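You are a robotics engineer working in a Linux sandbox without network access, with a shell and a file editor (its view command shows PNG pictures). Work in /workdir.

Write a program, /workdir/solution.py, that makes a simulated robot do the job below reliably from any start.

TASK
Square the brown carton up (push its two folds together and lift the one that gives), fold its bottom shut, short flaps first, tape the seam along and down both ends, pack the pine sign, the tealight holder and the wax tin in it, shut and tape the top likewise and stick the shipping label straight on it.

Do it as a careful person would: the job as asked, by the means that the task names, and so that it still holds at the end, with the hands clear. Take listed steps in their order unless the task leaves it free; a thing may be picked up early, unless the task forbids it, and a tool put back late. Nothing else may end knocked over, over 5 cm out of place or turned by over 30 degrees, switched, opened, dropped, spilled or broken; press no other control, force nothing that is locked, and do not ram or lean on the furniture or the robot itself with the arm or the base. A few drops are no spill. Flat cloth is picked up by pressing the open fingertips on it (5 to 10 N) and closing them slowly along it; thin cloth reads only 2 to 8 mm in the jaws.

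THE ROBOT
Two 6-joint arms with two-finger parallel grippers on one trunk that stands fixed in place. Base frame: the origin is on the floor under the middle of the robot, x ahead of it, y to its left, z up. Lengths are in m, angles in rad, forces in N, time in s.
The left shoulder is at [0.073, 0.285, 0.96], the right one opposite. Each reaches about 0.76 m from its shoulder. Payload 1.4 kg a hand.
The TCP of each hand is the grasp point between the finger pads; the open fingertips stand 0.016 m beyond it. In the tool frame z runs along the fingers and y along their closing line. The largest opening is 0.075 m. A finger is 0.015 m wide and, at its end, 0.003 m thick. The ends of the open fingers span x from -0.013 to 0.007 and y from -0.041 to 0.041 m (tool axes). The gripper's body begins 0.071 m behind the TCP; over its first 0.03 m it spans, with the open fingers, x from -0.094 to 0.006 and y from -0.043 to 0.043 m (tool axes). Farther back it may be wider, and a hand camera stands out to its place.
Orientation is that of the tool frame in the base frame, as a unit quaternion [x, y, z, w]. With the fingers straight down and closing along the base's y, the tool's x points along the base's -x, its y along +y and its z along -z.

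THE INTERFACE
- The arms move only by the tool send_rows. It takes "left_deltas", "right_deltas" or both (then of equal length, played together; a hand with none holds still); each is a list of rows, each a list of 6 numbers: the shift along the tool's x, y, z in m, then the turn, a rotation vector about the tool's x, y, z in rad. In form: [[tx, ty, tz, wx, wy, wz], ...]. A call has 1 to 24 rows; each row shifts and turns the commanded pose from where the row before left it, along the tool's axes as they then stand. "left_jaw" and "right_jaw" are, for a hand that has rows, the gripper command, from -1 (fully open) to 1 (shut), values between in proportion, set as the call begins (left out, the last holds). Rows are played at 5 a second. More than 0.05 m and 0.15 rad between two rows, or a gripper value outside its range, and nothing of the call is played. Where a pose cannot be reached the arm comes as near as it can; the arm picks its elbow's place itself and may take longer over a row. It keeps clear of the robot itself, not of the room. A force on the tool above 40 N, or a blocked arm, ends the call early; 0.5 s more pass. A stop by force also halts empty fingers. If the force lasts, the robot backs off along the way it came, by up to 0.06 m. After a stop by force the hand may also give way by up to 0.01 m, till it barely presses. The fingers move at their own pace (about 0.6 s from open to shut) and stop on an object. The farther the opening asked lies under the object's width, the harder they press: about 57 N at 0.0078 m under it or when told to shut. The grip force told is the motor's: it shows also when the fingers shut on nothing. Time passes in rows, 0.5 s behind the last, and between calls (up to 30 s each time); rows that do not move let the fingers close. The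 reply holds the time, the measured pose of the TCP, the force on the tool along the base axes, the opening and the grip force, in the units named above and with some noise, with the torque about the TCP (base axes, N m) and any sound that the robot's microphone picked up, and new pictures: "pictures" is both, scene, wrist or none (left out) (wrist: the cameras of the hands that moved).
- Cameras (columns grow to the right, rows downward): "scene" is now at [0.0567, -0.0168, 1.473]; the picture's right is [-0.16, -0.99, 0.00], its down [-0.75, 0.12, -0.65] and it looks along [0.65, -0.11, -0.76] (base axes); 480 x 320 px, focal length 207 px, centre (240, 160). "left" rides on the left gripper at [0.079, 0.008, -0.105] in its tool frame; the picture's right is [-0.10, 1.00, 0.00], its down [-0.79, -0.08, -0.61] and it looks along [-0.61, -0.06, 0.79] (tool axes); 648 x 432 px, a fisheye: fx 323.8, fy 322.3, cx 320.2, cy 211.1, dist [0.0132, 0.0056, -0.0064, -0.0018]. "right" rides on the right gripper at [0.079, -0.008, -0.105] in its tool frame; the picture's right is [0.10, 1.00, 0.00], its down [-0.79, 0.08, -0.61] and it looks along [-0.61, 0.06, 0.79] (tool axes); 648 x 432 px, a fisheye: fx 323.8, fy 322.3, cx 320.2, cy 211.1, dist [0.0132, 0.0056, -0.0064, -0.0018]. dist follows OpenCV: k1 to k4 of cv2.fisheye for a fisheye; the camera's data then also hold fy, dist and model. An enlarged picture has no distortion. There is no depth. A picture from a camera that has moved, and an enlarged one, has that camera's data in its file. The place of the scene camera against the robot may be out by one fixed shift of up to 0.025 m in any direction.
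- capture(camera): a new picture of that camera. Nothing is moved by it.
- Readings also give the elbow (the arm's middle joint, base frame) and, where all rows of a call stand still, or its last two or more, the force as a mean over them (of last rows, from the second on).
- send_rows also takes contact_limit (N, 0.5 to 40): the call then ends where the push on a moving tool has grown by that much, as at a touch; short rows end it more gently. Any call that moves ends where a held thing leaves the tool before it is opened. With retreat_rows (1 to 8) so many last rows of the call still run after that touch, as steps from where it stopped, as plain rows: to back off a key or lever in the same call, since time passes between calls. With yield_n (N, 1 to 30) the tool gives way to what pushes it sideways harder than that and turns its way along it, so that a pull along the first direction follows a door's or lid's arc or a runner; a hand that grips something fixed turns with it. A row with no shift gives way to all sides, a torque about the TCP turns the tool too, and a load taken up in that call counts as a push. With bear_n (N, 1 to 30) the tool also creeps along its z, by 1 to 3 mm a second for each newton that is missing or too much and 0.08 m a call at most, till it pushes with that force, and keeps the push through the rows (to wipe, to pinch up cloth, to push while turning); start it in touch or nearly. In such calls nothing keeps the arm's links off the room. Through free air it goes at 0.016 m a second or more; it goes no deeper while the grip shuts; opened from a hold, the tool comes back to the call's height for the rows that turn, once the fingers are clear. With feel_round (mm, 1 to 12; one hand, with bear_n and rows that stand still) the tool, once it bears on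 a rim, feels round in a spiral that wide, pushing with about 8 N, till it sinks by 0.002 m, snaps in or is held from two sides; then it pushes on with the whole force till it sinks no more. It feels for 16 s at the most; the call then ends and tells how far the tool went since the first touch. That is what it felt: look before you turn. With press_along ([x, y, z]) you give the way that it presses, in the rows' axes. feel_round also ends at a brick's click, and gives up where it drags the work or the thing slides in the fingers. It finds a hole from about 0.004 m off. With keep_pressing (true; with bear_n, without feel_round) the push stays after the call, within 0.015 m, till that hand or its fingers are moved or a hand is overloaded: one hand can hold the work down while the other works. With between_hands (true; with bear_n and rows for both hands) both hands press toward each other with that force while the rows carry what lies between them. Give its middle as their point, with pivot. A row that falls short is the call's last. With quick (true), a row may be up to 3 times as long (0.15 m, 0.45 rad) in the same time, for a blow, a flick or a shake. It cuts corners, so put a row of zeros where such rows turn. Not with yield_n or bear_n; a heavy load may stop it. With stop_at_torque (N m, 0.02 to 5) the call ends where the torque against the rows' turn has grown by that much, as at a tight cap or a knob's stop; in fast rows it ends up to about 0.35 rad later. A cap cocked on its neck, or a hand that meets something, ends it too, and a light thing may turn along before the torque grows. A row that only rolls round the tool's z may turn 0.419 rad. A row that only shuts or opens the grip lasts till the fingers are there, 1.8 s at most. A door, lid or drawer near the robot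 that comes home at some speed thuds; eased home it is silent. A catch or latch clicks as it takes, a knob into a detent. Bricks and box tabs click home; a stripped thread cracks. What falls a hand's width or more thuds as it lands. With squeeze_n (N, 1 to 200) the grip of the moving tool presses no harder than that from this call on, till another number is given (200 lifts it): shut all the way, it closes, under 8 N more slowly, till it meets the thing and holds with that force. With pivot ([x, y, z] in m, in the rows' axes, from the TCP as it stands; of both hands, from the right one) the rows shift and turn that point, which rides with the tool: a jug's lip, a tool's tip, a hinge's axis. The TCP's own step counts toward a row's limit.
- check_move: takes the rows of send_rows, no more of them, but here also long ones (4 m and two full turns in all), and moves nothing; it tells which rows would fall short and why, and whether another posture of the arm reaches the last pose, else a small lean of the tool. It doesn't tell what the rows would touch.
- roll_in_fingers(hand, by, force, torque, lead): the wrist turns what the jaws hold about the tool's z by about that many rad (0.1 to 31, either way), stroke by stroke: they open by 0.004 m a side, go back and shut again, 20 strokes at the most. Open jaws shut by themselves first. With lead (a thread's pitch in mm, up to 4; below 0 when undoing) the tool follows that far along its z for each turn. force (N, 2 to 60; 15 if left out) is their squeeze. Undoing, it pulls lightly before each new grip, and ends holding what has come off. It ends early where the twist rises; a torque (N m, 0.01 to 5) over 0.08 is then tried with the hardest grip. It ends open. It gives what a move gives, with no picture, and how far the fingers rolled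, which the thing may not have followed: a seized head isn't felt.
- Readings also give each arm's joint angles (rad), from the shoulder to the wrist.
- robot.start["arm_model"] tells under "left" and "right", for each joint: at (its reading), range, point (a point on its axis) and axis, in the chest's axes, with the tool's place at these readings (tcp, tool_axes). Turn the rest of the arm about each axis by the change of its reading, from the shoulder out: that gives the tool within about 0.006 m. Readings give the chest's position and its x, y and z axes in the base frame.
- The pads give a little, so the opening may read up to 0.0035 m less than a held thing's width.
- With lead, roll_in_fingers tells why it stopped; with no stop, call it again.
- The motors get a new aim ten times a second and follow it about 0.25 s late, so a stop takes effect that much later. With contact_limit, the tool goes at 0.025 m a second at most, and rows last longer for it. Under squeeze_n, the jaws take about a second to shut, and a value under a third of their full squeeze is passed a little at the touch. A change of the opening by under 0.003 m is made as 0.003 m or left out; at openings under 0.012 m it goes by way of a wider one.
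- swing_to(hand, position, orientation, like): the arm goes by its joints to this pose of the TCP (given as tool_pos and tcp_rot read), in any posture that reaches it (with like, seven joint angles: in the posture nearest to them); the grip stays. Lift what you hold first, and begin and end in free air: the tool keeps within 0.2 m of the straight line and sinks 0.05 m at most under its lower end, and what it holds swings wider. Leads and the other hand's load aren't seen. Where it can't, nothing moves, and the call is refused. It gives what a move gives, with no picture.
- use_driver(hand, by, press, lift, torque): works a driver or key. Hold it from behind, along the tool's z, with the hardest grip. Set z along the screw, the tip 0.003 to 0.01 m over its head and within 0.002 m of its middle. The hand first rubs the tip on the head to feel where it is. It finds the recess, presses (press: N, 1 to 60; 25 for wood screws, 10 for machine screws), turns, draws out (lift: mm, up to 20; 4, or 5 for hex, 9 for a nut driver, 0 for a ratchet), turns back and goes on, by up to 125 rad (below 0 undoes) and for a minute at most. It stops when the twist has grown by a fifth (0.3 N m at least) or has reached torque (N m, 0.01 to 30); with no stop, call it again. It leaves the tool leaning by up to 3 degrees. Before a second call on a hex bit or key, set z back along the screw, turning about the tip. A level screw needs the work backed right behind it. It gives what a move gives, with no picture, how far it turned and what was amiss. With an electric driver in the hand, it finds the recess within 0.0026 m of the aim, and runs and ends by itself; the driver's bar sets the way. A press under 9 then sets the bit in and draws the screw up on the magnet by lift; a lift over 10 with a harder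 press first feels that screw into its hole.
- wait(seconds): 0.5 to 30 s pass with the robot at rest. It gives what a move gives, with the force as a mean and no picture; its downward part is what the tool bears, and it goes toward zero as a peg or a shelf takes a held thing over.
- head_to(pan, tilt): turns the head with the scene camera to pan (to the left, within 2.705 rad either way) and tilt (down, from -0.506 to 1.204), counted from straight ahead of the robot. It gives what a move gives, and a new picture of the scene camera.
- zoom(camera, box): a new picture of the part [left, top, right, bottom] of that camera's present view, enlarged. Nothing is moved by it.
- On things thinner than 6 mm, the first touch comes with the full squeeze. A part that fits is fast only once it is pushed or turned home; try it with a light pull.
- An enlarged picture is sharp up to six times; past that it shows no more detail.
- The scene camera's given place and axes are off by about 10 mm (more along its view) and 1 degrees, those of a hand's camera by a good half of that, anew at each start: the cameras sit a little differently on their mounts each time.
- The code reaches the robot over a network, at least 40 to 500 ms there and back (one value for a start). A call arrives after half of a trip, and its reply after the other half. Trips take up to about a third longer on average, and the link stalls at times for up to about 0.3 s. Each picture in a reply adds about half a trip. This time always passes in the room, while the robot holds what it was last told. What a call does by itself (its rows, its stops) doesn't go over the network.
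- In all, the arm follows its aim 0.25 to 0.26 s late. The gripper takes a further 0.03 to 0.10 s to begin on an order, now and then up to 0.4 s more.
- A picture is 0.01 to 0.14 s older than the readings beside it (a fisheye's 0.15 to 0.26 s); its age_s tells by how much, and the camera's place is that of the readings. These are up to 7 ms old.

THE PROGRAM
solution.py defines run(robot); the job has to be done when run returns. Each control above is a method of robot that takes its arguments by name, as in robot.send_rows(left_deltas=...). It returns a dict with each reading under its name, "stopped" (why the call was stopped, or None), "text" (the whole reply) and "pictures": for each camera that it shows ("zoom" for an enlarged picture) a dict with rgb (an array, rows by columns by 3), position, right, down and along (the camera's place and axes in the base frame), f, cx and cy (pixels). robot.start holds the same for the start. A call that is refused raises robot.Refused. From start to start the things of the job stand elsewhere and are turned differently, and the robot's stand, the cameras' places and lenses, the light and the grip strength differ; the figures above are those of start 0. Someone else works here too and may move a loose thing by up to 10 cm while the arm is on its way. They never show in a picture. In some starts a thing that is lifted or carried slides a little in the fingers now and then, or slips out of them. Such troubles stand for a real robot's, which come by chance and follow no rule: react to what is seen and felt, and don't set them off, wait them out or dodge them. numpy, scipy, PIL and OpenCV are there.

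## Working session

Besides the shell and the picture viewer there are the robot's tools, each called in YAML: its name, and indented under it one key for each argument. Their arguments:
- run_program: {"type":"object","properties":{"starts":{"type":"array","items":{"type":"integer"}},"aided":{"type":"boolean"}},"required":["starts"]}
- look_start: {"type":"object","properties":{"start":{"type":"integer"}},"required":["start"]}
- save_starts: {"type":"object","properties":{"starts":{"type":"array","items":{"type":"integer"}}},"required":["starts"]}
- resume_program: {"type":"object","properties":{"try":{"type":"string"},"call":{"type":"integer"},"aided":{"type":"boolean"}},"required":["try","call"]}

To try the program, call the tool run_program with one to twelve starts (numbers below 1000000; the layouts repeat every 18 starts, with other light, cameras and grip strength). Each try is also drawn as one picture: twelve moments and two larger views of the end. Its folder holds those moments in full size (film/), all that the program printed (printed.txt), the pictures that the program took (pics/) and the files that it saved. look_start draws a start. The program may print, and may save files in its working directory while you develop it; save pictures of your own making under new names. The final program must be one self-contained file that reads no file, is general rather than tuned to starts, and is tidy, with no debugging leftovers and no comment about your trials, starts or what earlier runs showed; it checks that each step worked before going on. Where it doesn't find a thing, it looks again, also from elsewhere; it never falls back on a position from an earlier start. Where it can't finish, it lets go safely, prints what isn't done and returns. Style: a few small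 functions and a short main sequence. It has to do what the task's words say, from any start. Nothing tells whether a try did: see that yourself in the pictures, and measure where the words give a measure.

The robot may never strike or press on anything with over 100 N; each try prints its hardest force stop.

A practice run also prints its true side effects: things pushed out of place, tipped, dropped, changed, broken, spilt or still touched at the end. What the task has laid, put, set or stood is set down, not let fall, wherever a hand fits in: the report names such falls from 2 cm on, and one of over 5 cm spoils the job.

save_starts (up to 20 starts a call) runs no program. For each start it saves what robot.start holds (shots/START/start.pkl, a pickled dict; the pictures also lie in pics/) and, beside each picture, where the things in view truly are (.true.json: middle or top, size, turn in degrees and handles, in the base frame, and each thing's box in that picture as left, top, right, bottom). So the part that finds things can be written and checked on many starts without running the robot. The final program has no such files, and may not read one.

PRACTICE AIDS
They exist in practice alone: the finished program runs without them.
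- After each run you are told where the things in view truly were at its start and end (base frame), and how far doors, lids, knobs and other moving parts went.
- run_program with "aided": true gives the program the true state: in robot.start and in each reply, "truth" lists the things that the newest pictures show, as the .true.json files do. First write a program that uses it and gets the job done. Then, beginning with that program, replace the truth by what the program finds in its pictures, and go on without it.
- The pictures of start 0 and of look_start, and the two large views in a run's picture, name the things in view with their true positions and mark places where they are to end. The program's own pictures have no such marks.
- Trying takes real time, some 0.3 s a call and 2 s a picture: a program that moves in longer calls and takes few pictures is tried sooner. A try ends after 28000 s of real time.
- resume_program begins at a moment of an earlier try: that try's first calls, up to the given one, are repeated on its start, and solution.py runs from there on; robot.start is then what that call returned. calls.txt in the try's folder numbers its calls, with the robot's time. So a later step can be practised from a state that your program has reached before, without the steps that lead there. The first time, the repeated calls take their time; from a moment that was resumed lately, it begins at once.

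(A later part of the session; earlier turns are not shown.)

```bash
cd /workdir && wc -c src/*.py && cat src/a_geometry.py src/b_arms.py
```

```text
  2373 src/a_geometry.py
 16764 src/b_arms.py
  4698 src/c_things.py
 12490 src/d_eyes.py
  7125 src/d_find.py
  4662 src/d_gauge.py
 11190 src/d_head.py
  8694 src/e_square.py
 10336 src/f_turn.py
  8882 src/g_flaps.py
  7808 src/h_tape.py
  4048 src/i_pack.py
  4569 src/j_label.py
  2712 src/y_flow.py
106351 total
"""Square up a flat carton, close and tape its bottom, pack it, close and tape its top, and label it."""
import contextlib
import functools
import itertools
import re
from collections import namedtuple

import cv2
import numpy as np
from scipy.optimize import least_squares
from scipy.spatial.transform import Rotation as Rot

# ---------------------------------------------------------------- geometry

AHEAD, LEFT, UP = np.eye(3)
ZERO = np.zeros(3)
SIDE = {'left': 1.0, 'right': -1.0}
OTHER = {'left': 'right', 'right': 'left'}
TABLE = 0.74
BOARD = TABLE + 0.015
TIP = np.array([-0.003, 0.0, 0.016])


class Trouble(Exception):
    """A step did not go as planned."""


def expect(holds, what):
    if not holds:
        raise Trouble(what)


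def norm(v):
    return np.linalg.norm(v, axis=-1)


def unit(v):
    return np.asarray(v, float) / norm(v)[..., None]


def cos(degrees):
    return np.cos(np.radians(degrees))


def sin(degrees):
    return np.sin(np.radians(degrees))


def wrap(degrees, period=360):
    return (degrees + period / 2) % period - period / 2


def turn(axis, degrees):
    return Rot.from_rotvec(unit(axis) * np.radians(degrees)).as_matrix()


def yawed(degrees):
    c, s = cos(degrees), sin(degrees)
    return np.array([[c, -s, 0], [s, c, 0], [0, 0, 1]])


def yaw_of(v):
    return np.degrees(np.arctan2(v[1], v[0]))


def frame(z, x):
    """Axes with the given z, and with x as near to the given x as can be."""
    z = unit(z)
    x = unit(x - z * (x @ z))
    return np.column_stack([x, np.cross(z, x), z])


def on_table(point):
    return np.array([point[0], point[1], TABLE])


class Pose(namedtuple('Pose', 'point axes force at', defaults=(ZERO, TIP))):
    """Where the work point `at` (tool axes) is to be, how the tool is turned, and with what force it pushes."""

    @property
    def tcp(self):
        return self.point - self.axes @ self.at

    def moved(self, by):
        return self._replace(point=self.point + by)

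    def back(self, by):
        return self.moved(-by * self.axes[:, 2])

    def pushing(self, force):
        return self._replace(force=force)


class Block(namedtuple('Block', 'middle axes half')):
    """A thing's bounding box."""

    def gap(self, points):
        out = np.abs((points - self.middle) @ self.axes) - self.half
        return norm(np.maximum(out, 0)) + np.minimum(out.max(-1), 0)


# ---------------------------------------------------------------- the arms

LOW = np.array([-2.5, -1.536, 0.3, -1.536, -1.536, -2.059])
HIGH = np.array([2.5, 2.059, 3.054, 1.536, 1.536, 2.059])
DRAG = np.array([0.005, 0.016, 0.019, 0.02, 0.018, 0.013])
STIFFNESS = np.array([80.0, 80, 80, 10, 10, 10])
PLATE = Block(np.array([-0.04, 0, 0.875]), np.eye(3), np.array([0.2, 0.42, 0.022]))
PALM = [(x, y, -0.085, 0.016) for x in (-0.08, -0.044, -0.008) for y in (-0.035, 0, 0.035)]
PALM += [(0.085, 0, -0.112, 0.022), (0.04, 0, -0.12, 0.01), (-0.044, 0, -0.11, 0.03), (-0.044, 0, -0.166, 0.03)]
FINGER = np.array([(-0.044, 0.034, -0.068, 0.014), (-0.032, 0.021, -0.046, 0.014), (-0.018, 0.008, -0.022, 0.011)])
BODY_BALLS = 11 + len(PALM) + 2 * len(FINGER) + 2


# How far each arm's six joints and its shoulder are from what the robot takes them to be; see Eyes.gauge_arms.
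AS_TOLD = np.zeros(9)
FAULTS = dict.fromkeys(SIDE, AS_TOLD)


def shoulder(hand, fault):
    return fault[6:] + [0.06, 0.3 * SIDE[hand], 0.96]


def chain(hand, q, fault=None):
    """The tool's place and axes, and points along the arm, for the motors' angles q."""
    fault = FAULTS[hand] if fault is None else fault
    yaw, lift, elbow, pitch, side, roll = np.moveaxis(q + fault[:6], -1, 0)[..., None]
    out = np.cos(yaw) * AHEAD + np.sin(yaw) * LEFT

    def ray(angle):
        return np.cos(angle) * out + np.sin(angle) * UP

    fore = np.pi / 2 - lift - elbow
    points = [shoulder(hand, fault) + 0.02 * out]
    for length, angle in ((0.264, fore + elbow), (0.06, fore + np.pi / 2), (0.245, fore), (0.074, fore - pitch)):
        points.append(points[-1] + length * ray(angle))
    z = np.cos(side) * ray(fore - pitch) + np.sin(side) * np.cross(UP, out)
    under = ray(fore - pitch - np.pi / 2)
    x = np.cos(roll) * under + np.sin(roll) * np.cross(z, under)
    return points[-1] + 0.044 * x + 0.1662 * z, np.stack([x, np.cross(z, x), z], -1), points


def solve(hand, tcp, axes, fault=None):
    """The motors' angles for a pose, and by how much the tightest joint keeps within its range."""
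    fault = FAULTS[hand] if fault is None else fault
    x, z = axes[..., 0], axes[..., 2]
    w = tcp - 0.1662 * z - 0.044 * x - shoulder(hand, fault)
    out = unit(w * [1, 1, 0])
    side = np.arcsin(np.clip((z * np.cross(UP, out)).sum(-1), -1, 1))
    dip = np.arctan2(-z[..., 2], (z * out).sum(-1))
    r, h = norm(w[..., :2]) - 0.02 - 0.074 * np.cos(dip), w[..., 2] + 0.074 * np.sin(dip)
    a, b, d = 0.264, np.hypot(0.245, 0.06), np.hypot(r, h)
    upper = np.arctan2(h, r) + np.arccos(np.clip((a * a + d * d - b * b) / (2 * a * d), -1, 1))
    fore = np.arctan2(h - a * np.sin(upper), r - a * np.cos(upper)) - np.arctan2(0.06, 0.245)
    under = -np.sin(dip)[..., None] * out - np.cos(dip)[..., None] * UP
    roll = np.arctan2((x * np.cross(z, under)).sum(-1), (x * under).sum(-1))
    q = np.stack([np.arctan2(w[..., 1], w[..., 0]), np.pi / 2 - upper, upper - fore, dip + fore, side, roll], -1) - fault[:6]
    return q, np.minimum(np.minimum(q - LOW, HIGH - q).min(-1), 10 * (a + b - d))


def joints(hand, poses):
    return solve(hand, np.array([p.tcp for p in poses]), np.array([p.axes for p in poses]))


def jacobian(hand, q, at):
    tcp, axes, _ = chain(hand, q + 1e-4 * np.eye(7, 6))
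    points = tcp + axes @ at
    return (points[:6] - points[6]) / 1e-4


def sag(hand, q):
    """How far the joints hang below their motors, by their play and under the arm's weight."""
    tcp, axes, (root, elbow, bend, wrist, knuckle) = chain(hand, q + 1e-4 * np.eye(7, 6))
    energy = (7.4 * (root + elbow) + 4.9 * (bend + wrist) + 3.9 * (wrist + knuckle) + 7.8 * (tcp + axes @ [-0.035, 0, -0.105])) @ UP
    torque = (energy[6] - energy[:6]) / 1e-4
    return 0.06 * torque / STIFFNESS + 0.004 * np.tanh(torque / 0.1)


def balls(hand, q, opening=0.0, held=(), fault=None):
    """Balls (x, y, z, radius) that fill the arm, the hand and what it holds, all but the fingertips."""
    tcp, axes, (root, elbow, bend, wrist, knuckle) = chain(hand, q, fault)
    fingers = [(FINGER + [0, opening / 2, 0, 0]) * [1, k, 1, 1] for k in (-1, 1)]
    tool = np.vstack([PALM, *fingers, np.reshape(held, (-1, 4))])
    links = [(root, elbow, k, 0.042) for k in (0.4, 0.7, 1)] + [(bend, wrist, k / 6, 0.037) for k in range(7)]
    links += [(wrist, knuckle, 0.6, 0.042)]
    middles = np.concatenate([np.stack([a + k * (b - a) for a, b, k, _ in links], -2),
                              tcp[..., None, :] + tool[:, :3] @ np.swapaxes(axes, -1, -2)], -2)
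    radii = np.broadcast_to([link[3] for link in links] + list(tool[:, 3]), middles.shape[:-1])
    return np.concatenate([middles, radii[..., None]], -1)


def apart(a, b):
    a, b = a[..., :, None, :], b[..., None, :, :]
    return (norm(a[..., :3] - b[..., :3]) - a[..., 3] - b[..., 3]).min((-1, -2))


class Arm:
    """One soft arm. It is led ahead of its joints' friction and bent by the force that is wanted."""

    def __init__(self, name, q):
        self.name = name
        self.opening = 0.075
        self.take()
        self.restart(q)

    def pose(self, q):
        return chain(self.name, q + sag(self.name, q))[:2]

    def restart(self, q, sure=False):
        tcp, axes = self.pose(q)
        self.command, self.aim, self.sure = chain(self.name, q, AS_TOLD)[:2], Pose(tcp + axes @ TIP, axes), sure
        self.lead, self.bias = np.zeros(6), ZERO

    def take(self, held=(), weight=0.0, weight_at=ZERO, origin=None):
        """Note the load, as balls in the tool's axes, and the pose in which it was taken."""
        self.held, self.weight, self.weight_at, self.origin = held, weight, weight_at, origin

    def balls(self, q):
        tips = [(-0.003, k * self.opening / 2, 0.008, 0.01) for k in (-1, 1)]
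        return balls(self.name, q, self.opening, [*tips, *self.held])

    def row(self, aim):
        """Step the command toward aim, and give that step as a row."""
        before, q = joints(self.name, [self.aim, aim])[0]
        self.aim, self.lead = aim, np.clip(self.lead + 8 * (q - before), -DRAG, DRAG)
        torque = jacobian(self.name, q, aim.at) @ aim.force + self.weight * jacobian(self.name, q, self.weight_at) @ UP
        q = solve(self.name, aim.tcp + self.bias, aim.axes)[0] - sag(self.name, q) + self.lead + torque / STIFFNESS
        tcp, axes, _ = chain(self.name, np.clip(q, LOW + 0.02, HIGH - 0.02), AS_TOLD)
        p, R = self.command
        shift, spin = R.T @ (tcp - p), Rot.from_matrix(R.T @ axes).as_rotvec()
        k = 1 / max(1, norm(shift) / 0.049, norm(spin) / 0.148)
        self.command = p + k * R @ shift, R @ Rot.from_rotvec(k * spin).as_matrix()
        return [float(k * v) for v in (*shift, *spin)]


def of_hand(value, hand):
    return value[hand] if isinstance(value, dict) else value


def between(a, b, k):
    start = a.tcp + a.axes @ b.at
    spin = Rot.from_matrix(a.axes.T @ b.axes).as_rotvec()
    return Pose(start + k * (b.point - start), a.axes @ Rot.from_rotvec(k * spin).as_matrix(),
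                a.force + k * (b.force - a.force), b.at)


def row_count(a, b, step):
    shift = norm(a.tcp + a.axes @ b.at - b.point) / step
    spin = Rot.from_matrix(a.axes.T @ b.axes).magnitude() / min(0.13, 0.06 + 3 * step)
    return int(np.ceil(max(1, shift, spin, norm(b.force - a.force) / 2.5) - 1e-6))


class Arms:
    """Both arms, the newest readings, and the things that the arms have to keep clear of."""

    def __init__(self, robot):
        self.robot, self.reply, self.things, self.heard = robot, robot.start, {}, set()
        self.arm = {hand: Arm(hand, self.angles(hand)) for hand in SIDE}
        self.chance = np.random.default_rng(0)

    def angles(self, hand):
        return solve(hand, np.array(self.reply[hand + '_tool_pos']), Rot.from_quat(self.reply[hand + '_tcp_rot']).as_matrix(), AS_TOLD)[0]

    def reading(self, hand):
        return self.arm[hand].pose(self.angles(hand))

    def aim(self, hand):
        return self.arm[hand].aim

    def where(self, hand, at=None):
        tcp, axes = self.reading(hand)
        return tcp + axes @ (self.aim(hand).at if at is None else at)

    def lag(self, hand):
        return self.aim(hand).point - self.where(hand)

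    def span(self):
        return norm(self.where('left') - self.where('right'))

    def gap(self, hand):
        return self.reply[hand + '_finger_gap']

    def body(self, hand):
        return self.arm[hand].balls(self.angles(hand))

    def move(self, step=0.03, rest=0, opening=None, **ways):
        """Lead each named hand through its pose or list of poses; two hands keep in step."""
        ways, aims = {h: [self.aim(h)] + ([w] if isinstance(w, Pose) else list(w)) for h, w in ways.items()}, []
        for i in range(1, min(map(len, ways.values()))):
            count = max(row_count(w[i - 1], w[i], step) for w in ways.values())
            aims += [{hand: between(w[i - 1], w[i], (k + 1) / count) for hand, w in ways.items()} for k in range(count)]
        aims += aims[-1:] * rest
        jaws = {hand: of_hand(opening, hand) for hand in ways if opening is not None}
        for hand, width in jaws.items():
            self.arm[hand].opening = width
        while aims:
            aims = aims[self.play(aims[:24], jaws):]

    def play(self, aims, jaws):
        """Send one row for each of the aims, and tell how many were played. That open fingers lose touch is no trouble."""
        arms = [self.arm[hand] for hand in aims[0]]
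        self.reply = self.robot.send_rows(**{arm.name + '_deltas': [arm.row(aim[arm.name]) for aim in aims] for arm in arms},
                                          **{hand + '_jaw': 1 - width / 0.0375 for hand, width in jaws.items()})
        self.heard.update(re.findall(r'\w+', ' '.join(re.findall(r'^heard.*', self.reply['text'], re.M))))
        short = re.findall(r'(\w+) hand out of reach.*?: row ([\d, ]+).*?short by ([\d.]+)', self.reply['text'])
        if not self.reply['stopped'] and all(len(rows.split()) * float(by) < 0.015 for _, rows, by in short):
            for hand, _, _ in short:
                self.arm[hand].sure = False
            return len(aims)
        lost = re.search(r'row (\d+) \((\w+) hand\): the held thing left', self.reply['stopped'] or '')
        if lost and lost[2] in SIDE and self.arm[lost[2]].opening > 0:
            for arm in arms:
                arm.command, arm.aim = chain(arm.name, self.angles(arm.name), AS_TOLD)[:2], aims[:int(lost[1])][-1][arm.name]
            return int(lost[1])
        for arm in arms:
            arm.restart(self.angles(arm.name))
        raise Trouble('the arm was stopped: ' + (self.reply['stopped'] or 'out of reach'))

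    def grip(self, **openings):
        self.move(rest=4, opening=openings, **{hand: self.aim(hand) for hand in openings})

    def trim(self, hand, *directions):
        """Make up for what the hand lags behind its aim, in all directions or in the given ones."""
        lag, arm = self.lag(hand), self.arm[hand]
        arm.bias = np.clip(arm.bias + 0.8 * (sum(d * (d @ lag) for d in directions) if directions else lag), -0.03, 0.03)

    def reach(self, step=0.012, **poses):
        """Move hands through free air to their poses, and make up for what they fall short."""
        self.move(step=step, rest=1, **poses)
        for _ in range(2):
            if max(norm(self.lag(hand)) for hand in poses) < 0.005:
                return
            for hand in poses:
                self.trim(hand)
            self.move(rest=2, **poses)

    def clearance(self, body, ignore=()):
        middles, radii = body[..., :3], body[..., 3]
        gaps = [thing.gap(middles) for name, thing in self.things.items() if name not in ignore]
        gaps = np.min([middles[..., 2] - TABLE, PLATE.gap(middles), *gaps], 0) - radii
        return np.minimum(gaps.min(-1), apart(body[..., :2, :], body[..., 11:, :]))

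    def room(self, ignore=(), opening=0.0, **ways):
        """How much room (m) the arms have in the tightest of these poses; a joint near its end counts as tight."""
        rooms, bodies = [], []
        for hand, poses in ways.items():
            q, margin = joints(hand, poses)
            width = of_hand(opening, hand)
            bodies.append(balls(hand, q, width, self.arm[hand].held))
            believed = balls(hand, q, width, fault=AS_TOLD)
            rooms += [margin.min() / 6, self.clearance(bodies[-1], ignore).min(), (PLATE.gap(believed[..., :3]) - believed[..., 3]).min()]
        return min(rooms + [apart(*bodies).min() + 0.01] if len(bodies) == 2 else rooms)

    def route(self, hand, goal, other, ignore):
        """Joint angles along a smooth way to goal that keeps clear of the things and of the other arm's way."""
        arm, t = self.arm[hand], np.linspace(0, 1, len(other))[:, None]
        a, b = np.clip(joints(hand, [arm.aim, goal])[0], LOW, HIGH)

        def way(bends):
            return np.clip(a + t * (b - a) + 3 * t * (1 - t) * ((1 - t) * bends[:, :1] + t * bends[:, 1:]), LOW, HIGH)

        def shortfall(bends):
            body = arm.balls(way(bends))
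            gaps = np.minimum(self.clearance(body, ignore), apart(body[..., 5::2, :], other[..., 5::2, :]) - 0.015)
            need = np.minimum(gaps[0, 0] + 0.12 * t.T, gaps[0, -1] + 0.12 * (1 - t.T))
            return np.maximum(np.minimum(need, 0.03) - gaps, 0).max(1)

        raised = np.array([joints(hand, [pose.back(0.02).moved(by * UP) for pose in (arm.aim, goal)])[0] for by in (0.05, 0.12)])
        tries = np.concatenate([np.zeros((1, 2, 6)), raised - [(2 * a + b) / 3, (a + 2 * b) / 3]])
        for spread in (0.35, 0.35, 0.25, 0.25, 0.15, 0.15, 0.1, 0.1):
            best = tries[None, np.argmin(100 * shortfall(tries) + 0.2 * norm(tries).sum(1))]
            if shortfall(best)[0] < 0.002:
                break
            tries = np.concatenate([best, best + spread * self.chance.normal(size=(100, 2, 6))])
        return way(best)[0]

    def travel(self, opening=None, ignore=(), **goals):
        """Bring hands through free air to their goals, and settle them there."""
        for hand in goals:
            self.arm[hand].opening = max(self.arm[hand].opening, of_hand(opening, hand) or 0)
            if not self.arm[hand].sure:
                self.resume(hand)
        bodies, ways = {hand: np.repeat(self.body(hand)[None], 17, 0) for hand in SIDE}, {}
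        for hand, goal in goals.items():
            ways[hand] = self.route(hand, goal, bodies[OTHER[hand]], ignore)
            bodies[hand] = self.arm[hand].balls(ways[hand])
            self.arm[hand].bias = ZERO
        stride = max(np.abs(np.diff(q, axis=0)).max() for q in ways.values())
        every = max(k for k in (1, 2, 4) if k == 1 or k * stride < 0.12)
        for hand, q in ways.items():
            tcp, axes, _ = chain(hand, q[every:-1:every])
            ways[hand] = [Pose(p, R, ZERO, ZERO) for p, R in zip(tcp, axes)] + [goals[hand]]
        self.move(step=0.045, rest=1, opening=opening, **ways)
        for hand in goals:
            self.trim(hand)

    def resume(self, hand):
        """Tell the arm its pose anew, as the command is not known after a stop."""
        q = np.clip(self.angles(hand), LOW + 0.02, HIGH - 0.02)
        tcp, axes, _ = chain(hand, q, AS_TOLD)
        with contextlib.suppress(self.robot.Refused):
            self.reply = self.robot.swing_to(hand=hand, position=tcp.tolist(), orientation=Rot.from_matrix(axes).as_quat().tolist())
            self.arm[hand].restart(q, sure=True)

    def withdraw(self, *hands, by=0.04):
        """Ease off, and draw the fingers back and up out of the work."""
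        aims = {hand: self.aim(hand).pushing(ZERO) for hand in hands}
        self.move(step=0.015, **{hand: [aim, aim.back(by).moved(0.4 * by * UP)] for hand, aim in aims.items()})

    def set_down(self, hand, pose, opening):
        self.travel(**{hand: pose.moved(0.03 * UP)})
        self.move(step=0.006, rest=1, **{hand: pose.moved(-0.004 * UP)})
        self.arm[hand].take()
        self.move(**{hand: pose})
        self.grip(**{hand: opening})
        self.move(step=0.02, **{hand: pose.back(0.08)})

    def park(self, *hands):
        """Take hands up and aside, out of the head's view."""
        self.travel(**{h: Pose(np.array([0.22, 0.5 * SIDE[h], 0.985]), down(50 * SIDE[h])) for h in hands or SIDE})


def down(yaw=0.0):
    """Fingers straight down, the hand's camera on the side that is nearest at yaw 0."""
    return yawed(yaw) @ np.diag([-1.0, 1, -1])


def in_step(*moments):
    return {hand: [moment[hand] for moment in moments] for hand in moments[0]}


def best(score, *choices):
    """The combination of choices that scores highest; of equals, the first."""
    return max(itertools.product(*choices), key=lambda c: score(*c))
```

```bash
cd /workdir && cat src/c_things.py src/d_eyes.py src/y_flow.py && cat dev/m1.py dev/b.sh dev/l.sh
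```

```text
# ---------------------------------------------------------------- the things

LYING, BOTTOM_UP, LYING_TAPED, UPRIGHT = range(4)
NEAR, FAR, LEFT_END, RIGHT_END = range(4)
HALF_LENGTH, HALF_WIDTH, LONG_HINGE, SHORT_HINGE, FLAP = 0.105, 0.075, 0.051, 0.047, 0.075
CARD, FLAT = 0.0035, 2
OPEN, SHUT = (0, 0, 0, 0), (90, 90, 90, 90)


class Carton(namedtuple('Carton', 'foot yaw turns skew flaps taped', defaults=(90, OPEN, False))):
    """foot: the middle of the side it rests on. turns: how often it has been tipped away from the robot.
    skew: the angle between its walls. flaps: how far the four flaps that point up are folded in; taped: whether for good."""

    @property
    def axes(self):
        return yawed(self.yaw)

    @property
    def across(self):
        return self.axes[:, 0]

    @property
    def along(self):
        return self.axes[:, 1]

    @property
    def middle(self):
        if self.turns == LYING:
            return self.foot + HALF_WIDTH * (sin(self.skew) * UP - cos(self.skew) * self.along) + CARD * UP
        return self.foot + {BOTTOM_UP: LONG_HINGE + FLAP, LYING_TAPED: HALF_WIDTH + CARD, UPRIGHT: 0.054}[self.turns] * UP

    @property
    def top(self):
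        return self.middle + 0.053 * UP

    def fold(self, skew):
        """Where the fold that gives is, with the lying carton opened to skew."""
        return self.foot - (HALF_LENGTH + 0.15 * cos(skew)) * self.along + (0.15 * sin(skew) + CARD) * UP

    def faces(self):
        """Walls and flaps, each as a corner and two sides."""
        axis, along, side = (self.axes @ turn(LEFT, 90 * self.turns)).T
        slant = sin(self.skew) * side - cos(self.skew) * along
        end = sin(self.skew) * along + cos(self.skew) * side
        sign = -1 if self.turns == UPRIGHT else 1
        walls = [(-sign * HALF_WIDTH * slant, 2 * HALF_LENGTH * along, -sign * side, LONG_HINGE),
                 (sign * HALF_WIDTH * slant, 2 * HALF_LENGTH * along, sign * side, LONG_HINGE),
                 (HALF_LENGTH * along, 2 * HALF_WIDTH * slant, end, SHORT_HINGE),
                 (-HALF_LENGTH * along, 2 * HALF_WIDTH * slant, -end, SHORT_HINGE)]
        bottom = self.flaps if self.turns == BOTTOM_UP else OPEN if self.turns == LYING else SHUT
        top = self.flaps if self.turns == UPRIGHT else OPEN
        faces = []
        for (middle, run, out, hinge), *angles in zip(walls, bottom, top):
            corner = self.middle + middle + 0.003 * out - run / 2
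            faces.append((corner - hinge * axis, run, 2 * hinge * axis))
            faces += [(corner + k * hinge * axis + 0.015 * run, 0.97 * run, FLAP * (k * cos(a) * axis - sin(a) * out))
                      for k, a in zip((-1, 1), angles)]
        return np.array(faces)

    def corners(self):
        faces = self.faces()
        return np.vstack([faces[:, 0] + a * faces[:, 1] + b * faces[:, 2] for a in (0, 0.5, 1) for b in (0, 1)])

    def block(self):
        corners = self.corners() @ self.axes
        return Block(self.axes @ (corners.max(0) + corners.min(0)) / 2, self.axes, np.ptp(corners, axis=0) / 2)


ROLLER = 0.012
ROLL = np.array([-0.109, 0.059, 0])
GUN_BALLS = [(x, 0.0335, 0, 0.016) for x in np.linspace(-0.165, -0.282, 5)] + [(-0.025, 0.018, 0, 0.026), (-0.06, 0.03, 0, 0.028)]
GUN_BALLS = np.array(GUN_BALLS + [(*(ROLL + 0.028 * yawed(a)[0]), 0.03) for a in range(0, 360, 60)])


class Gun(namedtuple('Gun', 'roller axes')):
    """The tape gun. Its x runs from the handle to the roller, its y toward the roll's side."""

    @property
    def hub(self):
        return self.roller + self.axes @ (ROLL + 0.026 * UP)

    def block(self):
        return Block(self.roller + self.axes @ [-0.1415, 0.0505, 0], self.axes, np.array([0.154, 0.063, 0.029]))


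class Hold(namedtuple('Hold', 'at axes')):
    """The gun's roller and axes in the tool's axes."""

    def pose(self, gun, force=ZERO):
        return Pose(gun.roller, gun.axes @ self.axes.T, force, self.at)

    def gun(self, tcp, axes):
        return Gun(tcp + axes @ self.at, axes @ self.axes)

    def load(self):
        held = np.column_stack([self.at + GUN_BALLS[:, :3] @ self.axes.T, GUN_BALLS[:, 3]])
        return held, 4.5, self.at + self.axes @ [-0.125, 0.045, 0]


def handle_hold(side, slant, behind):
    """A hold on the handle, with the hand's camera toward the roller (side -1) or away from it (side 1)."""
    z, y = np.array([cos(slant), 0, -sin(slant)]), side * LEFT
    axes = np.array([np.cross(y, z), y, z])
    return Hold(-axes @ ([-behind, 0.0335, 0] + 0.002 * z), axes)


GOODS = {'pine sign': (0.14, 0.05, 0.019), 'tealight holder': (0.052, 0.052, 0.04), 'wax tin': (0.056, 0.056, 0.028)}
LABEL = (0.114, 0.076, 0.0002)

# ---------------------------------------------------------------- seeing

NO_FACES, NOTHING = np.zeros((0, 3, 3)), np.zeros((0, 2, 3))


def above(values, level, width):
    return 0.5 + 0.5 * np.tanh((values - level) / width)


def sides(faces):
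    """The four sides of each face (corner, side, side), as lines (start, run)."""
    o, u, v = np.moveaxis(faces, 1, 0)
    return np.stack([np.concatenate([o, o + v, o, o + u]), np.concatenate([u, u, v, v])], 1)


def solid(faces, lines=NOTHING):
    """A shape: its faces, and the lines at which edges are to be seen."""
    return faces, np.concatenate([sides(faces), lines])


def box_faces(block):
    """The top and the four upright faces of a block."""
    a, b, c = (2 * block.axes * block.half).T
    o = block.middle - (a + b + c) / 2
    return np.array([(o + c, a, b), (o, a, c), (o + b, a, c), (o, b, c), (o + a, b, c)])


def ring(middle, axes, radius, count=20):
    """A circle about the axes' z, as lines."""
    angles = np.linspace(0, 360, count + 1)
    points = middle + 1.008 * radius * (np.outer(cos(angles), axes[:, 0]) + np.outer(sin(angles), axes[:, 1]))
    return np.stack([points[:-1], np.diff(points, axis=0)], 1)


class Sketch:
    """Points on the edges and spots on the faces of a shape, as far as an eye sees them."""

    def __init__(self, shape, eye, pitch=0.008):
        (faces, lines), self.pitch = shape, pitch
        counts = np.maximum(1, norm(lines[:, 1]) // pitch).astype(int)
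        self.line = np.repeat(np.arange(len(lines)), counts)
        self.part = np.concatenate([(np.arange(n) + 0.5) / n for n in counts])[:, None]
        points = self.edges(shape)[0]
        keep = np.flatnonzero(self.in_sight(points, faces, eye))
        keep = keep[np.unique(np.round(unit(points[keep] - eye) / pitch), axis=0, return_index=True)[1]]
        self.line, self.part = self.line[keep], self.part[keep]
        self.points, self.ways = self.edges(shape)
        grid = np.array(list(itertools.product((np.arange(7) + 0.5) / 7, repeat=2)))
        spots = (faces[:, :1] + grid @ faces[:, 1:]).reshape(-1, 3)
        areas = np.abs((np.repeat(np.cross(faces[:, 1], faces[:, 2]), 49, 0) * unit(eye - spots)).sum(1)) / 49
        keep = self.in_sight(spots, faces, eye)
        self.spots, self.areas = spots[keep], areas[keep]

    def edges(self, shape):
        lines = shape[1][self.line]
        return lines[:, 0] + self.part * lines[:, 1], unit(lines[:, 1])

    @staticmethod
    def in_sight(points, faces, eye):
        normals, rays = np.cross(faces[:, 1], faces[:, 2]), eye - points
        t = ((faces[:, 0] * normals).sum(1) - points @ normals.T) / (rays @ normals.T + 1e-15)
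        hits = points[:, None] + t[..., None] * rays[:, None] - faces[:, 0]
        uv = np.einsum('pfi,fij->pfj', hits, np.linalg.pinv(faces[:, 1:]))
        return ~((t > 0.002) & (uv > 0).all(2) & (uv < 1).all(2)).any(1)


class View:
    """A picture of the head camera: where its pixels look, which colours and which edges they show."""

    def __init__(self, picture, mount=np.zeros(6), whole=None, hidden=()):
        self.picture, self.focal = picture, picture['f']
        self.centre = np.array([picture['cx'], picture['cy']]) - 0.5
        self.remount(mount)
        logs = np.log(cv2.GaussianBlur(picture['rgb'].astype(np.float32), (0, 0), 1.0) + 4)
        self.tone = np.array([logs.mean(2), logs[..., 0] - logs[..., 1], logs[..., 1] - logs[..., 2]])
        self.wood = self.wood_tone() if whole is None else whole.wood + self.tone_against(whole)
        self.open = np.ones(logs.shape[:2], np.float32)
        if whole:
            self.open[max(0, int(self.project(PLATE_EDGE + 0.008 * AHEAD)[1])):] = 0
        for ball in hidden:
            radius = self.focal * (ball[3] + 0.004) / max(0.1, (ball[:3] - self.eye) @ self.axes[:, 2])
            cv2.circle(self.open, tuple(np.clip(self.project(ball[:3]), -9999, 9999).astype(int).tolist()), int(radius), 0, -1)
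        down_slope, right_slope = np.gradient(self.tone * np.float32([1, 2, 1.5])[:, None, None], axis=(1, 2))
        xx, xy, yy = (right_slope ** 2).sum(0), (right_slope * down_slope).sum(0), (down_slope ** 2).sum(0)
        self.slopes = np.sqrt([np.abs(xx * float(sin(a) ** 2) - xy * float(sin(2 * a)) + yy * float(cos(a) ** 2)) for a in range(0, 180, 15)])
        edges = self.slopes / (self.slopes + 0.03)
        edges -= np.roll(edges, 6, 0)
        self.edges = {blur: np.array([(cv2.GaussianBlur(cv2.dilate(e, np.ones((blur, blur))), (0, 0), 0.4 * blur + 0.4) - 0.06) * self.open
                                      for e in edges]) for blur in (1, 5)}

    def remount(self, mount):
        """mount: how the camera really sits against what it tells, as a shift and a turn."""
        self.eye = self.picture['position'] + mount[:3]
        self.axes = Rot.from_rotvec(mount[3:]).as_matrix() @ np.column_stack([self.picture[k] for k in ('right', 'down', 'along')])

    def wood_tone(self):
        table = np.array(list(itertools.product(np.arange(0.36, 0.66, 0.01), np.arange(-0.75, 0.55, 0.01), [TABLE])))
        tones = self.tones(table)
        return np.median(tones[(tones[:, 1] > 0.12) & (tones[:, 2] > 0.22)], 0)

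    def tones(self, points):
        return np.column_stack([self.sample(tone, self.project(points)) for tone in self.tone])

    def tone_against(self, whole):
        """By how much this picture is lighter and tinted, where it shows the same as the first one."""
        points = self.at_height(np.array(list(itertools.product(range(8, 480, 16), range(8, 320, 16)))), TABLE)
        changes = self.tones(points) - whole.tones(points)
        changes = changes[(np.abs(changes[:, 1:]).max(1) < 0.08) & (np.abs(whole.tones(points)[:, 0] - whole.wood[0]) < 0.6)]
        return np.median(changes, 0) if len(changes) > 20 else ZERO

    def colour(self, name):
        """How surely (0 to 1) each pixel has that colour; colours are told against the table's wood."""
        light, red, yellow = self.tone - self.wood[:, None, None]
        grey = above(-red, 0.1, 0.03) * above(-yellow, 0.14, 0.03) * above(red, -0.36, 0.03)
        return {'card': lambda: above(cv2.GaussianBlur(yellow - 1.5 * red, (0, 0), 1.5), 0, 0.03) * above(yellow, -0.1, 0.03) * above(red, -0.15, 0.03),
                'wood': lambda: above(-np.abs(yellow - 2.1 * red), -0.2, 0.04) * above(yellow, -0.12, 0.03) * above(light, -0.7, 0.1),
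                'grey': lambda: grey,
                'black': lambda: grey * above(-light, -0.1, 0.1),
                'white': lambda: grey * above(light, 0.45, 0.1),
                'maroon': lambda: above(red, 0.1, 0.03) * above(-yellow, 0.15, 0.02) * above(-red, -0.4, 0.03),
                'red': lambda: np.maximum(above(red - 0.5 * yellow, 0.45, 0.04) * above(-yellow, 0.1, 0.04), above(red - yellow, 0.6, 0.06)),
                'walnut': lambda: above(red, 0.12, 0.03) * above(yellow, -0.14, 0.02),
                'green': lambda: above(-red, 0.38, 0.03)}[name]().astype(np.float32)

    def project(self, points):
        d = (points - self.eye) @ self.axes
        return self.centre + self.focal * d[..., :2] / np.maximum(d[..., 2:], 0.05)

    def at_height(self, pixels, z):
        rays = ((pixels - self.centre) / self.focal) @ self.axes[:, :2].T + self.axes[:, 2]
        return self.eye + rays * (z - self.eye[2]) / np.minimum(rays[..., 2:], -0.01)

    @staticmethod
    def sample(image, pixels, layer=None):
        u, v = np.moveaxis(pixels, -1, 0).astype(np.float32)
        if layer is not None:
            height = image.shape[1]
            image, v = image.reshape(-1, image.shape[2]), np.where((v >= 0) & (v <= height - 1), v + height * layer, -9).astype(np.float32)
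        shape = (-1, u.shape[-1])
        return cv2.remap(image, u.reshape(shape), v.reshape(shape), cv2.INTER_LINEAR).reshape(u.shape) if u.size else u

    def directed(self, points, ways):
        pixels = self.project(points)
        way = self.project(points + 0.002 * ways) - pixels
        return pixels, way, np.round(np.arctan2(way[..., 1], way[..., 0]) * 12 / np.pi).astype(int) % 12

    def match(self, sketch, paint, blur, pivot=ZERO, moves=np.zeros((1, 3))):
        """How well a sketch fits the edges and the paint, for each of the moves (x, y, yaw about pivot)."""
        turns = Rot.from_euler('z', -moves[:, 2:], degrees=True).as_matrix()
        shifts = (pivot + moves * [1, 1, 0])[:, None]
        pixels, _, layer = self.directed((sketch.points - pivot) @ turns + shifts, sketch.ways @ turns)
        spots = self.sample(paint, self.project((sketch.spots - pivot) @ turns + shifts))
        return sketch.pitch * self.sample(self.edges[blur], pixels, layer).sum(1) + 25 * spots @ sketch.areas

    def paint(self, name):
        return (self.colour(name) - 0.5) * self.open

    def search(self, shape, x, paint, reach, swing, step=0.008, swing_step=5):
        """The best of the shape's placings x = (x, y, yaw, ...) on a grid, and its score."""
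        shifts, yaws = np.arange(-(reach // step), reach // step + 1) * step, np.arange(-(swing // swing_step), swing // swing_step + 1) * swing_step
        moves = np.array(list(itertools.product(shifts, shifts, yaws)))
        scores = self.match(Sketch(shape(x), self.eye, 0.012), paint, 5, on_table(x), moves)
        return np.concatenate([x[:3] + moves[scores.argmax()], x[3:]]), scores.max()

    def sightings(self, shape, reach, pitch=0.006):
        """Look across the shape's edges for the picture's; gives a function for how far a shape's edges miss those."""
        sketch = Sketch(shape, self.eye, pitch)
        pixels, way, layer = self.directed(sketch.points, sketch.ways)
        across, offsets = unit(way + 1e-9) @ [[0, 1], [-1, 0]], np.arange(-reach, reach + 0.1, 0.25)
        found = self.sample(self.edges[1], pixels[:, None] + offsets[:, None] * across[:, None], layer[:, None])
        nearest = (found * np.exp(-0.7 * (offsets / reach) ** 2)).argmax(1)
        seen = pixels + offsets[nearest, None] * across
        weight = np.clip(found[np.arange(len(found)), nearest], 0, 0.4) * (norm(way) * norm(sketch.points - self.eye) > 0.0005 * self.focal)
        return lambda shape: 2 * weight * ((self.project(sketch.edges(shape)[0]) - seen) * across).sum(1)

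    def refine(self, shape, x, spread, reaches=(6, 3, 2)):
        """Fit the numbers x of a shape to the picture's edges; spread tells how far each may be off."""
        guess, spread = np.array(x, float), np.array(spread, float)
        x = np.zeros(len(guess))
        for reach in reaches:
            miss = self.sightings(shape(guess + x * spread), reach)
            x = adjust(lambda x: miss(shape(guess + x * spread)), x)
        return guess + x * spread

    def quality(self, shape, colour):
        """How much of a shape is in view, how clear its edges are there, and how much of it has its colour."""
        sketch = Sketch(shape, self.eye)
        pixels, _, layer = self.directed(sketch.points, sketch.ways)
        shown, spots = self.sample(self.open, pixels), self.project(sketch.spots)
        areas = sketch.areas * self.sample(self.open, spots)
        return (shown.mean(), self.sample(self.edges[1], pixels, layer).sum() / (shown.sum() + 1),
                self.sample(self.colour(colour), spots) @ areas / (areas.sum() + 1e-9))

    def merit(self, shape, colour):
        shown, edges, coloured = self.quality(shape, colour)
        return min(shown, 0.4) * edges * (0.2 + coloured)

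    def peak(self, colour, z, size, near, within):
        """Where, at height z, a patch of that size shows most of a colour."""
        xs, ys = (near[k] + np.arange(-within[k], within[k], 0.004) for k in (0, 1))
        grid = np.stack(np.broadcast_arrays(xs[:, None], ys, z), -1)
        amount = self.sample(self.colour(colour) * self.open, self.project(grid))
        return grid.reshape(-1, 3)[cv2.GaussianBlur(amount, (0, 0), size / 0.012, borderType=cv2.BORDER_CONSTANT).argmax()]


def adjust(misses, x):
    """Robust Gauss-Newton steps; x is scaled so that it is expected to be about 0 +- 1."""
    for _ in range(2):
        now = misses(x)
        slope = np.column_stack([(misses(x + 0.01 * e) - now) / 0.01 for e in np.eye(len(x))])
        step = np.zeros(len(x))
        for _ in range(6):
            weighted = slope.T / (1 + ((now + slope @ step) / 0.6) ** 2)
            step = np.linalg.solve(weighted @ slope + np.eye(len(x)), -weighted @ now - x)
        x = x + step
    return x




# ---------------------------------------------------------------- the job


def look_round(arms, eyes):
    arms.park()
    eyes.survey()
    eyes.gauge_arms()
    eyes.take_stock()
    eyes.site = choose_site(arms, eyes.box)
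    eyes.gun_places = dict(home=eyes.lying_gun, stand=gun_stand(arms))
    for name in GOODS:
        eyes.good(name)


STEPS = [('finding the things', look_round),
         ('laying the tape gun aside', move_gun, 'stand'),
         ('squaring the carton up', square_up),
         ('standing it bottom up', turn_to, BOTTOM_UP),
         ('easing the short bottom flaps', ease_bottom),
         ('folding the short bottom flaps', fold_short_flaps),
         ('shutting and taping the bottom', seal),
         ('turning the carton upright', turn_to, UPRIGHT),
         ('opening it wide', open_up),
         *((f'packing the {name}', pack, name) for name in GOODS),
         ('folding the short top flaps', fold_short_flaps),
         ('shutting and taping the top', seal),
         ('putting the tape gun back', move_gun, 'home'),
         ('sticking the label on', stick_label)]
TRIES = 4


def let_go(arms, eyes):
    """Ease off, put back what is carried and take both hands out of the way."""
    for hand, arm in arms.arm.items():
        arm.bias = ZERO
        if arm.origin is None or arms.gap(hand) < 0.01:
            arm.take()
    arms.things['carton'] = eyes.box.block()._replace(half=eyes.box.block().half + 0.02)
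    pinching = {hand: 0.03 for hand, arm in arms.arm.items() if arm.origin is None and arm.opening < 0.0005 < arms.gap(hand)}
    with contextlib.suppress(Trouble):
        arms.move(rest=3, opening=pinching, **{hand: Pose(arms.where(hand, TIP), arms.reading(hand)[1]) for hand in SIDE})
    for hand, arm in arms.arm.items():
        for _ in range(4):
            with contextlib.suppress(Trouble):
                arms.withdraw(hand)
            if arms.things['carton'].gap(arms.where(hand)) > 0.02:
                break
        if arm.origin is not None:
            arms.move(step=0.015, **{hand: arms.aim(hand).moved(0.06 * UP)})
            arms.set_down(hand, arm.origin, 0.075)
    arms.park()


def attempt(arms, eyes, title, step, *what):
    """Do a step; after trouble, let go, look at everything anew and try it again. Tells whether it is done."""
    for count in range(TRIES):
        try:
            if count:
                let_go(arms, eyes)
                eyes.take_stock()
            step(arms, eyes, *what)
            eyes.or_else = []
            return True
        except (Trouble, arms.robot.Refused) as trouble:
            print(f'Trouble {title}: {trouble}')  # DEV troubled(arms, eyes, title, trouble)
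    return False
TRACE=set(); SHOW='zoom'; TRIES=2
def main(arms,eyes):
    steps(arms,eyes)
cd /workdir; cat src/[a-c]*.py $(ls src/d_*.py 2>/dev/null) src/[e-y]*.py dev/aid.py dev/$1.py | sed 's/  # DEV /; /' > solution.py; python3 -m py_compile solution.py
# l.sh run start from-pattern [n]
f=/workdir/runs/$1_start$2/log.txt; echo "== $2"; sed -n "/$3/,\$p" $f | grep -v "^level\|gun err\|tips\| span \|^Trouble" | sed 's/np.float64//g; s/the commanded pose.*//' | cut -c1-170 | awk '{k=$0; sub(/^ *[0-9]+ #[0-9]+ /,"",k); if(k!=p) print; p=k}' | head -${4:-40}
```

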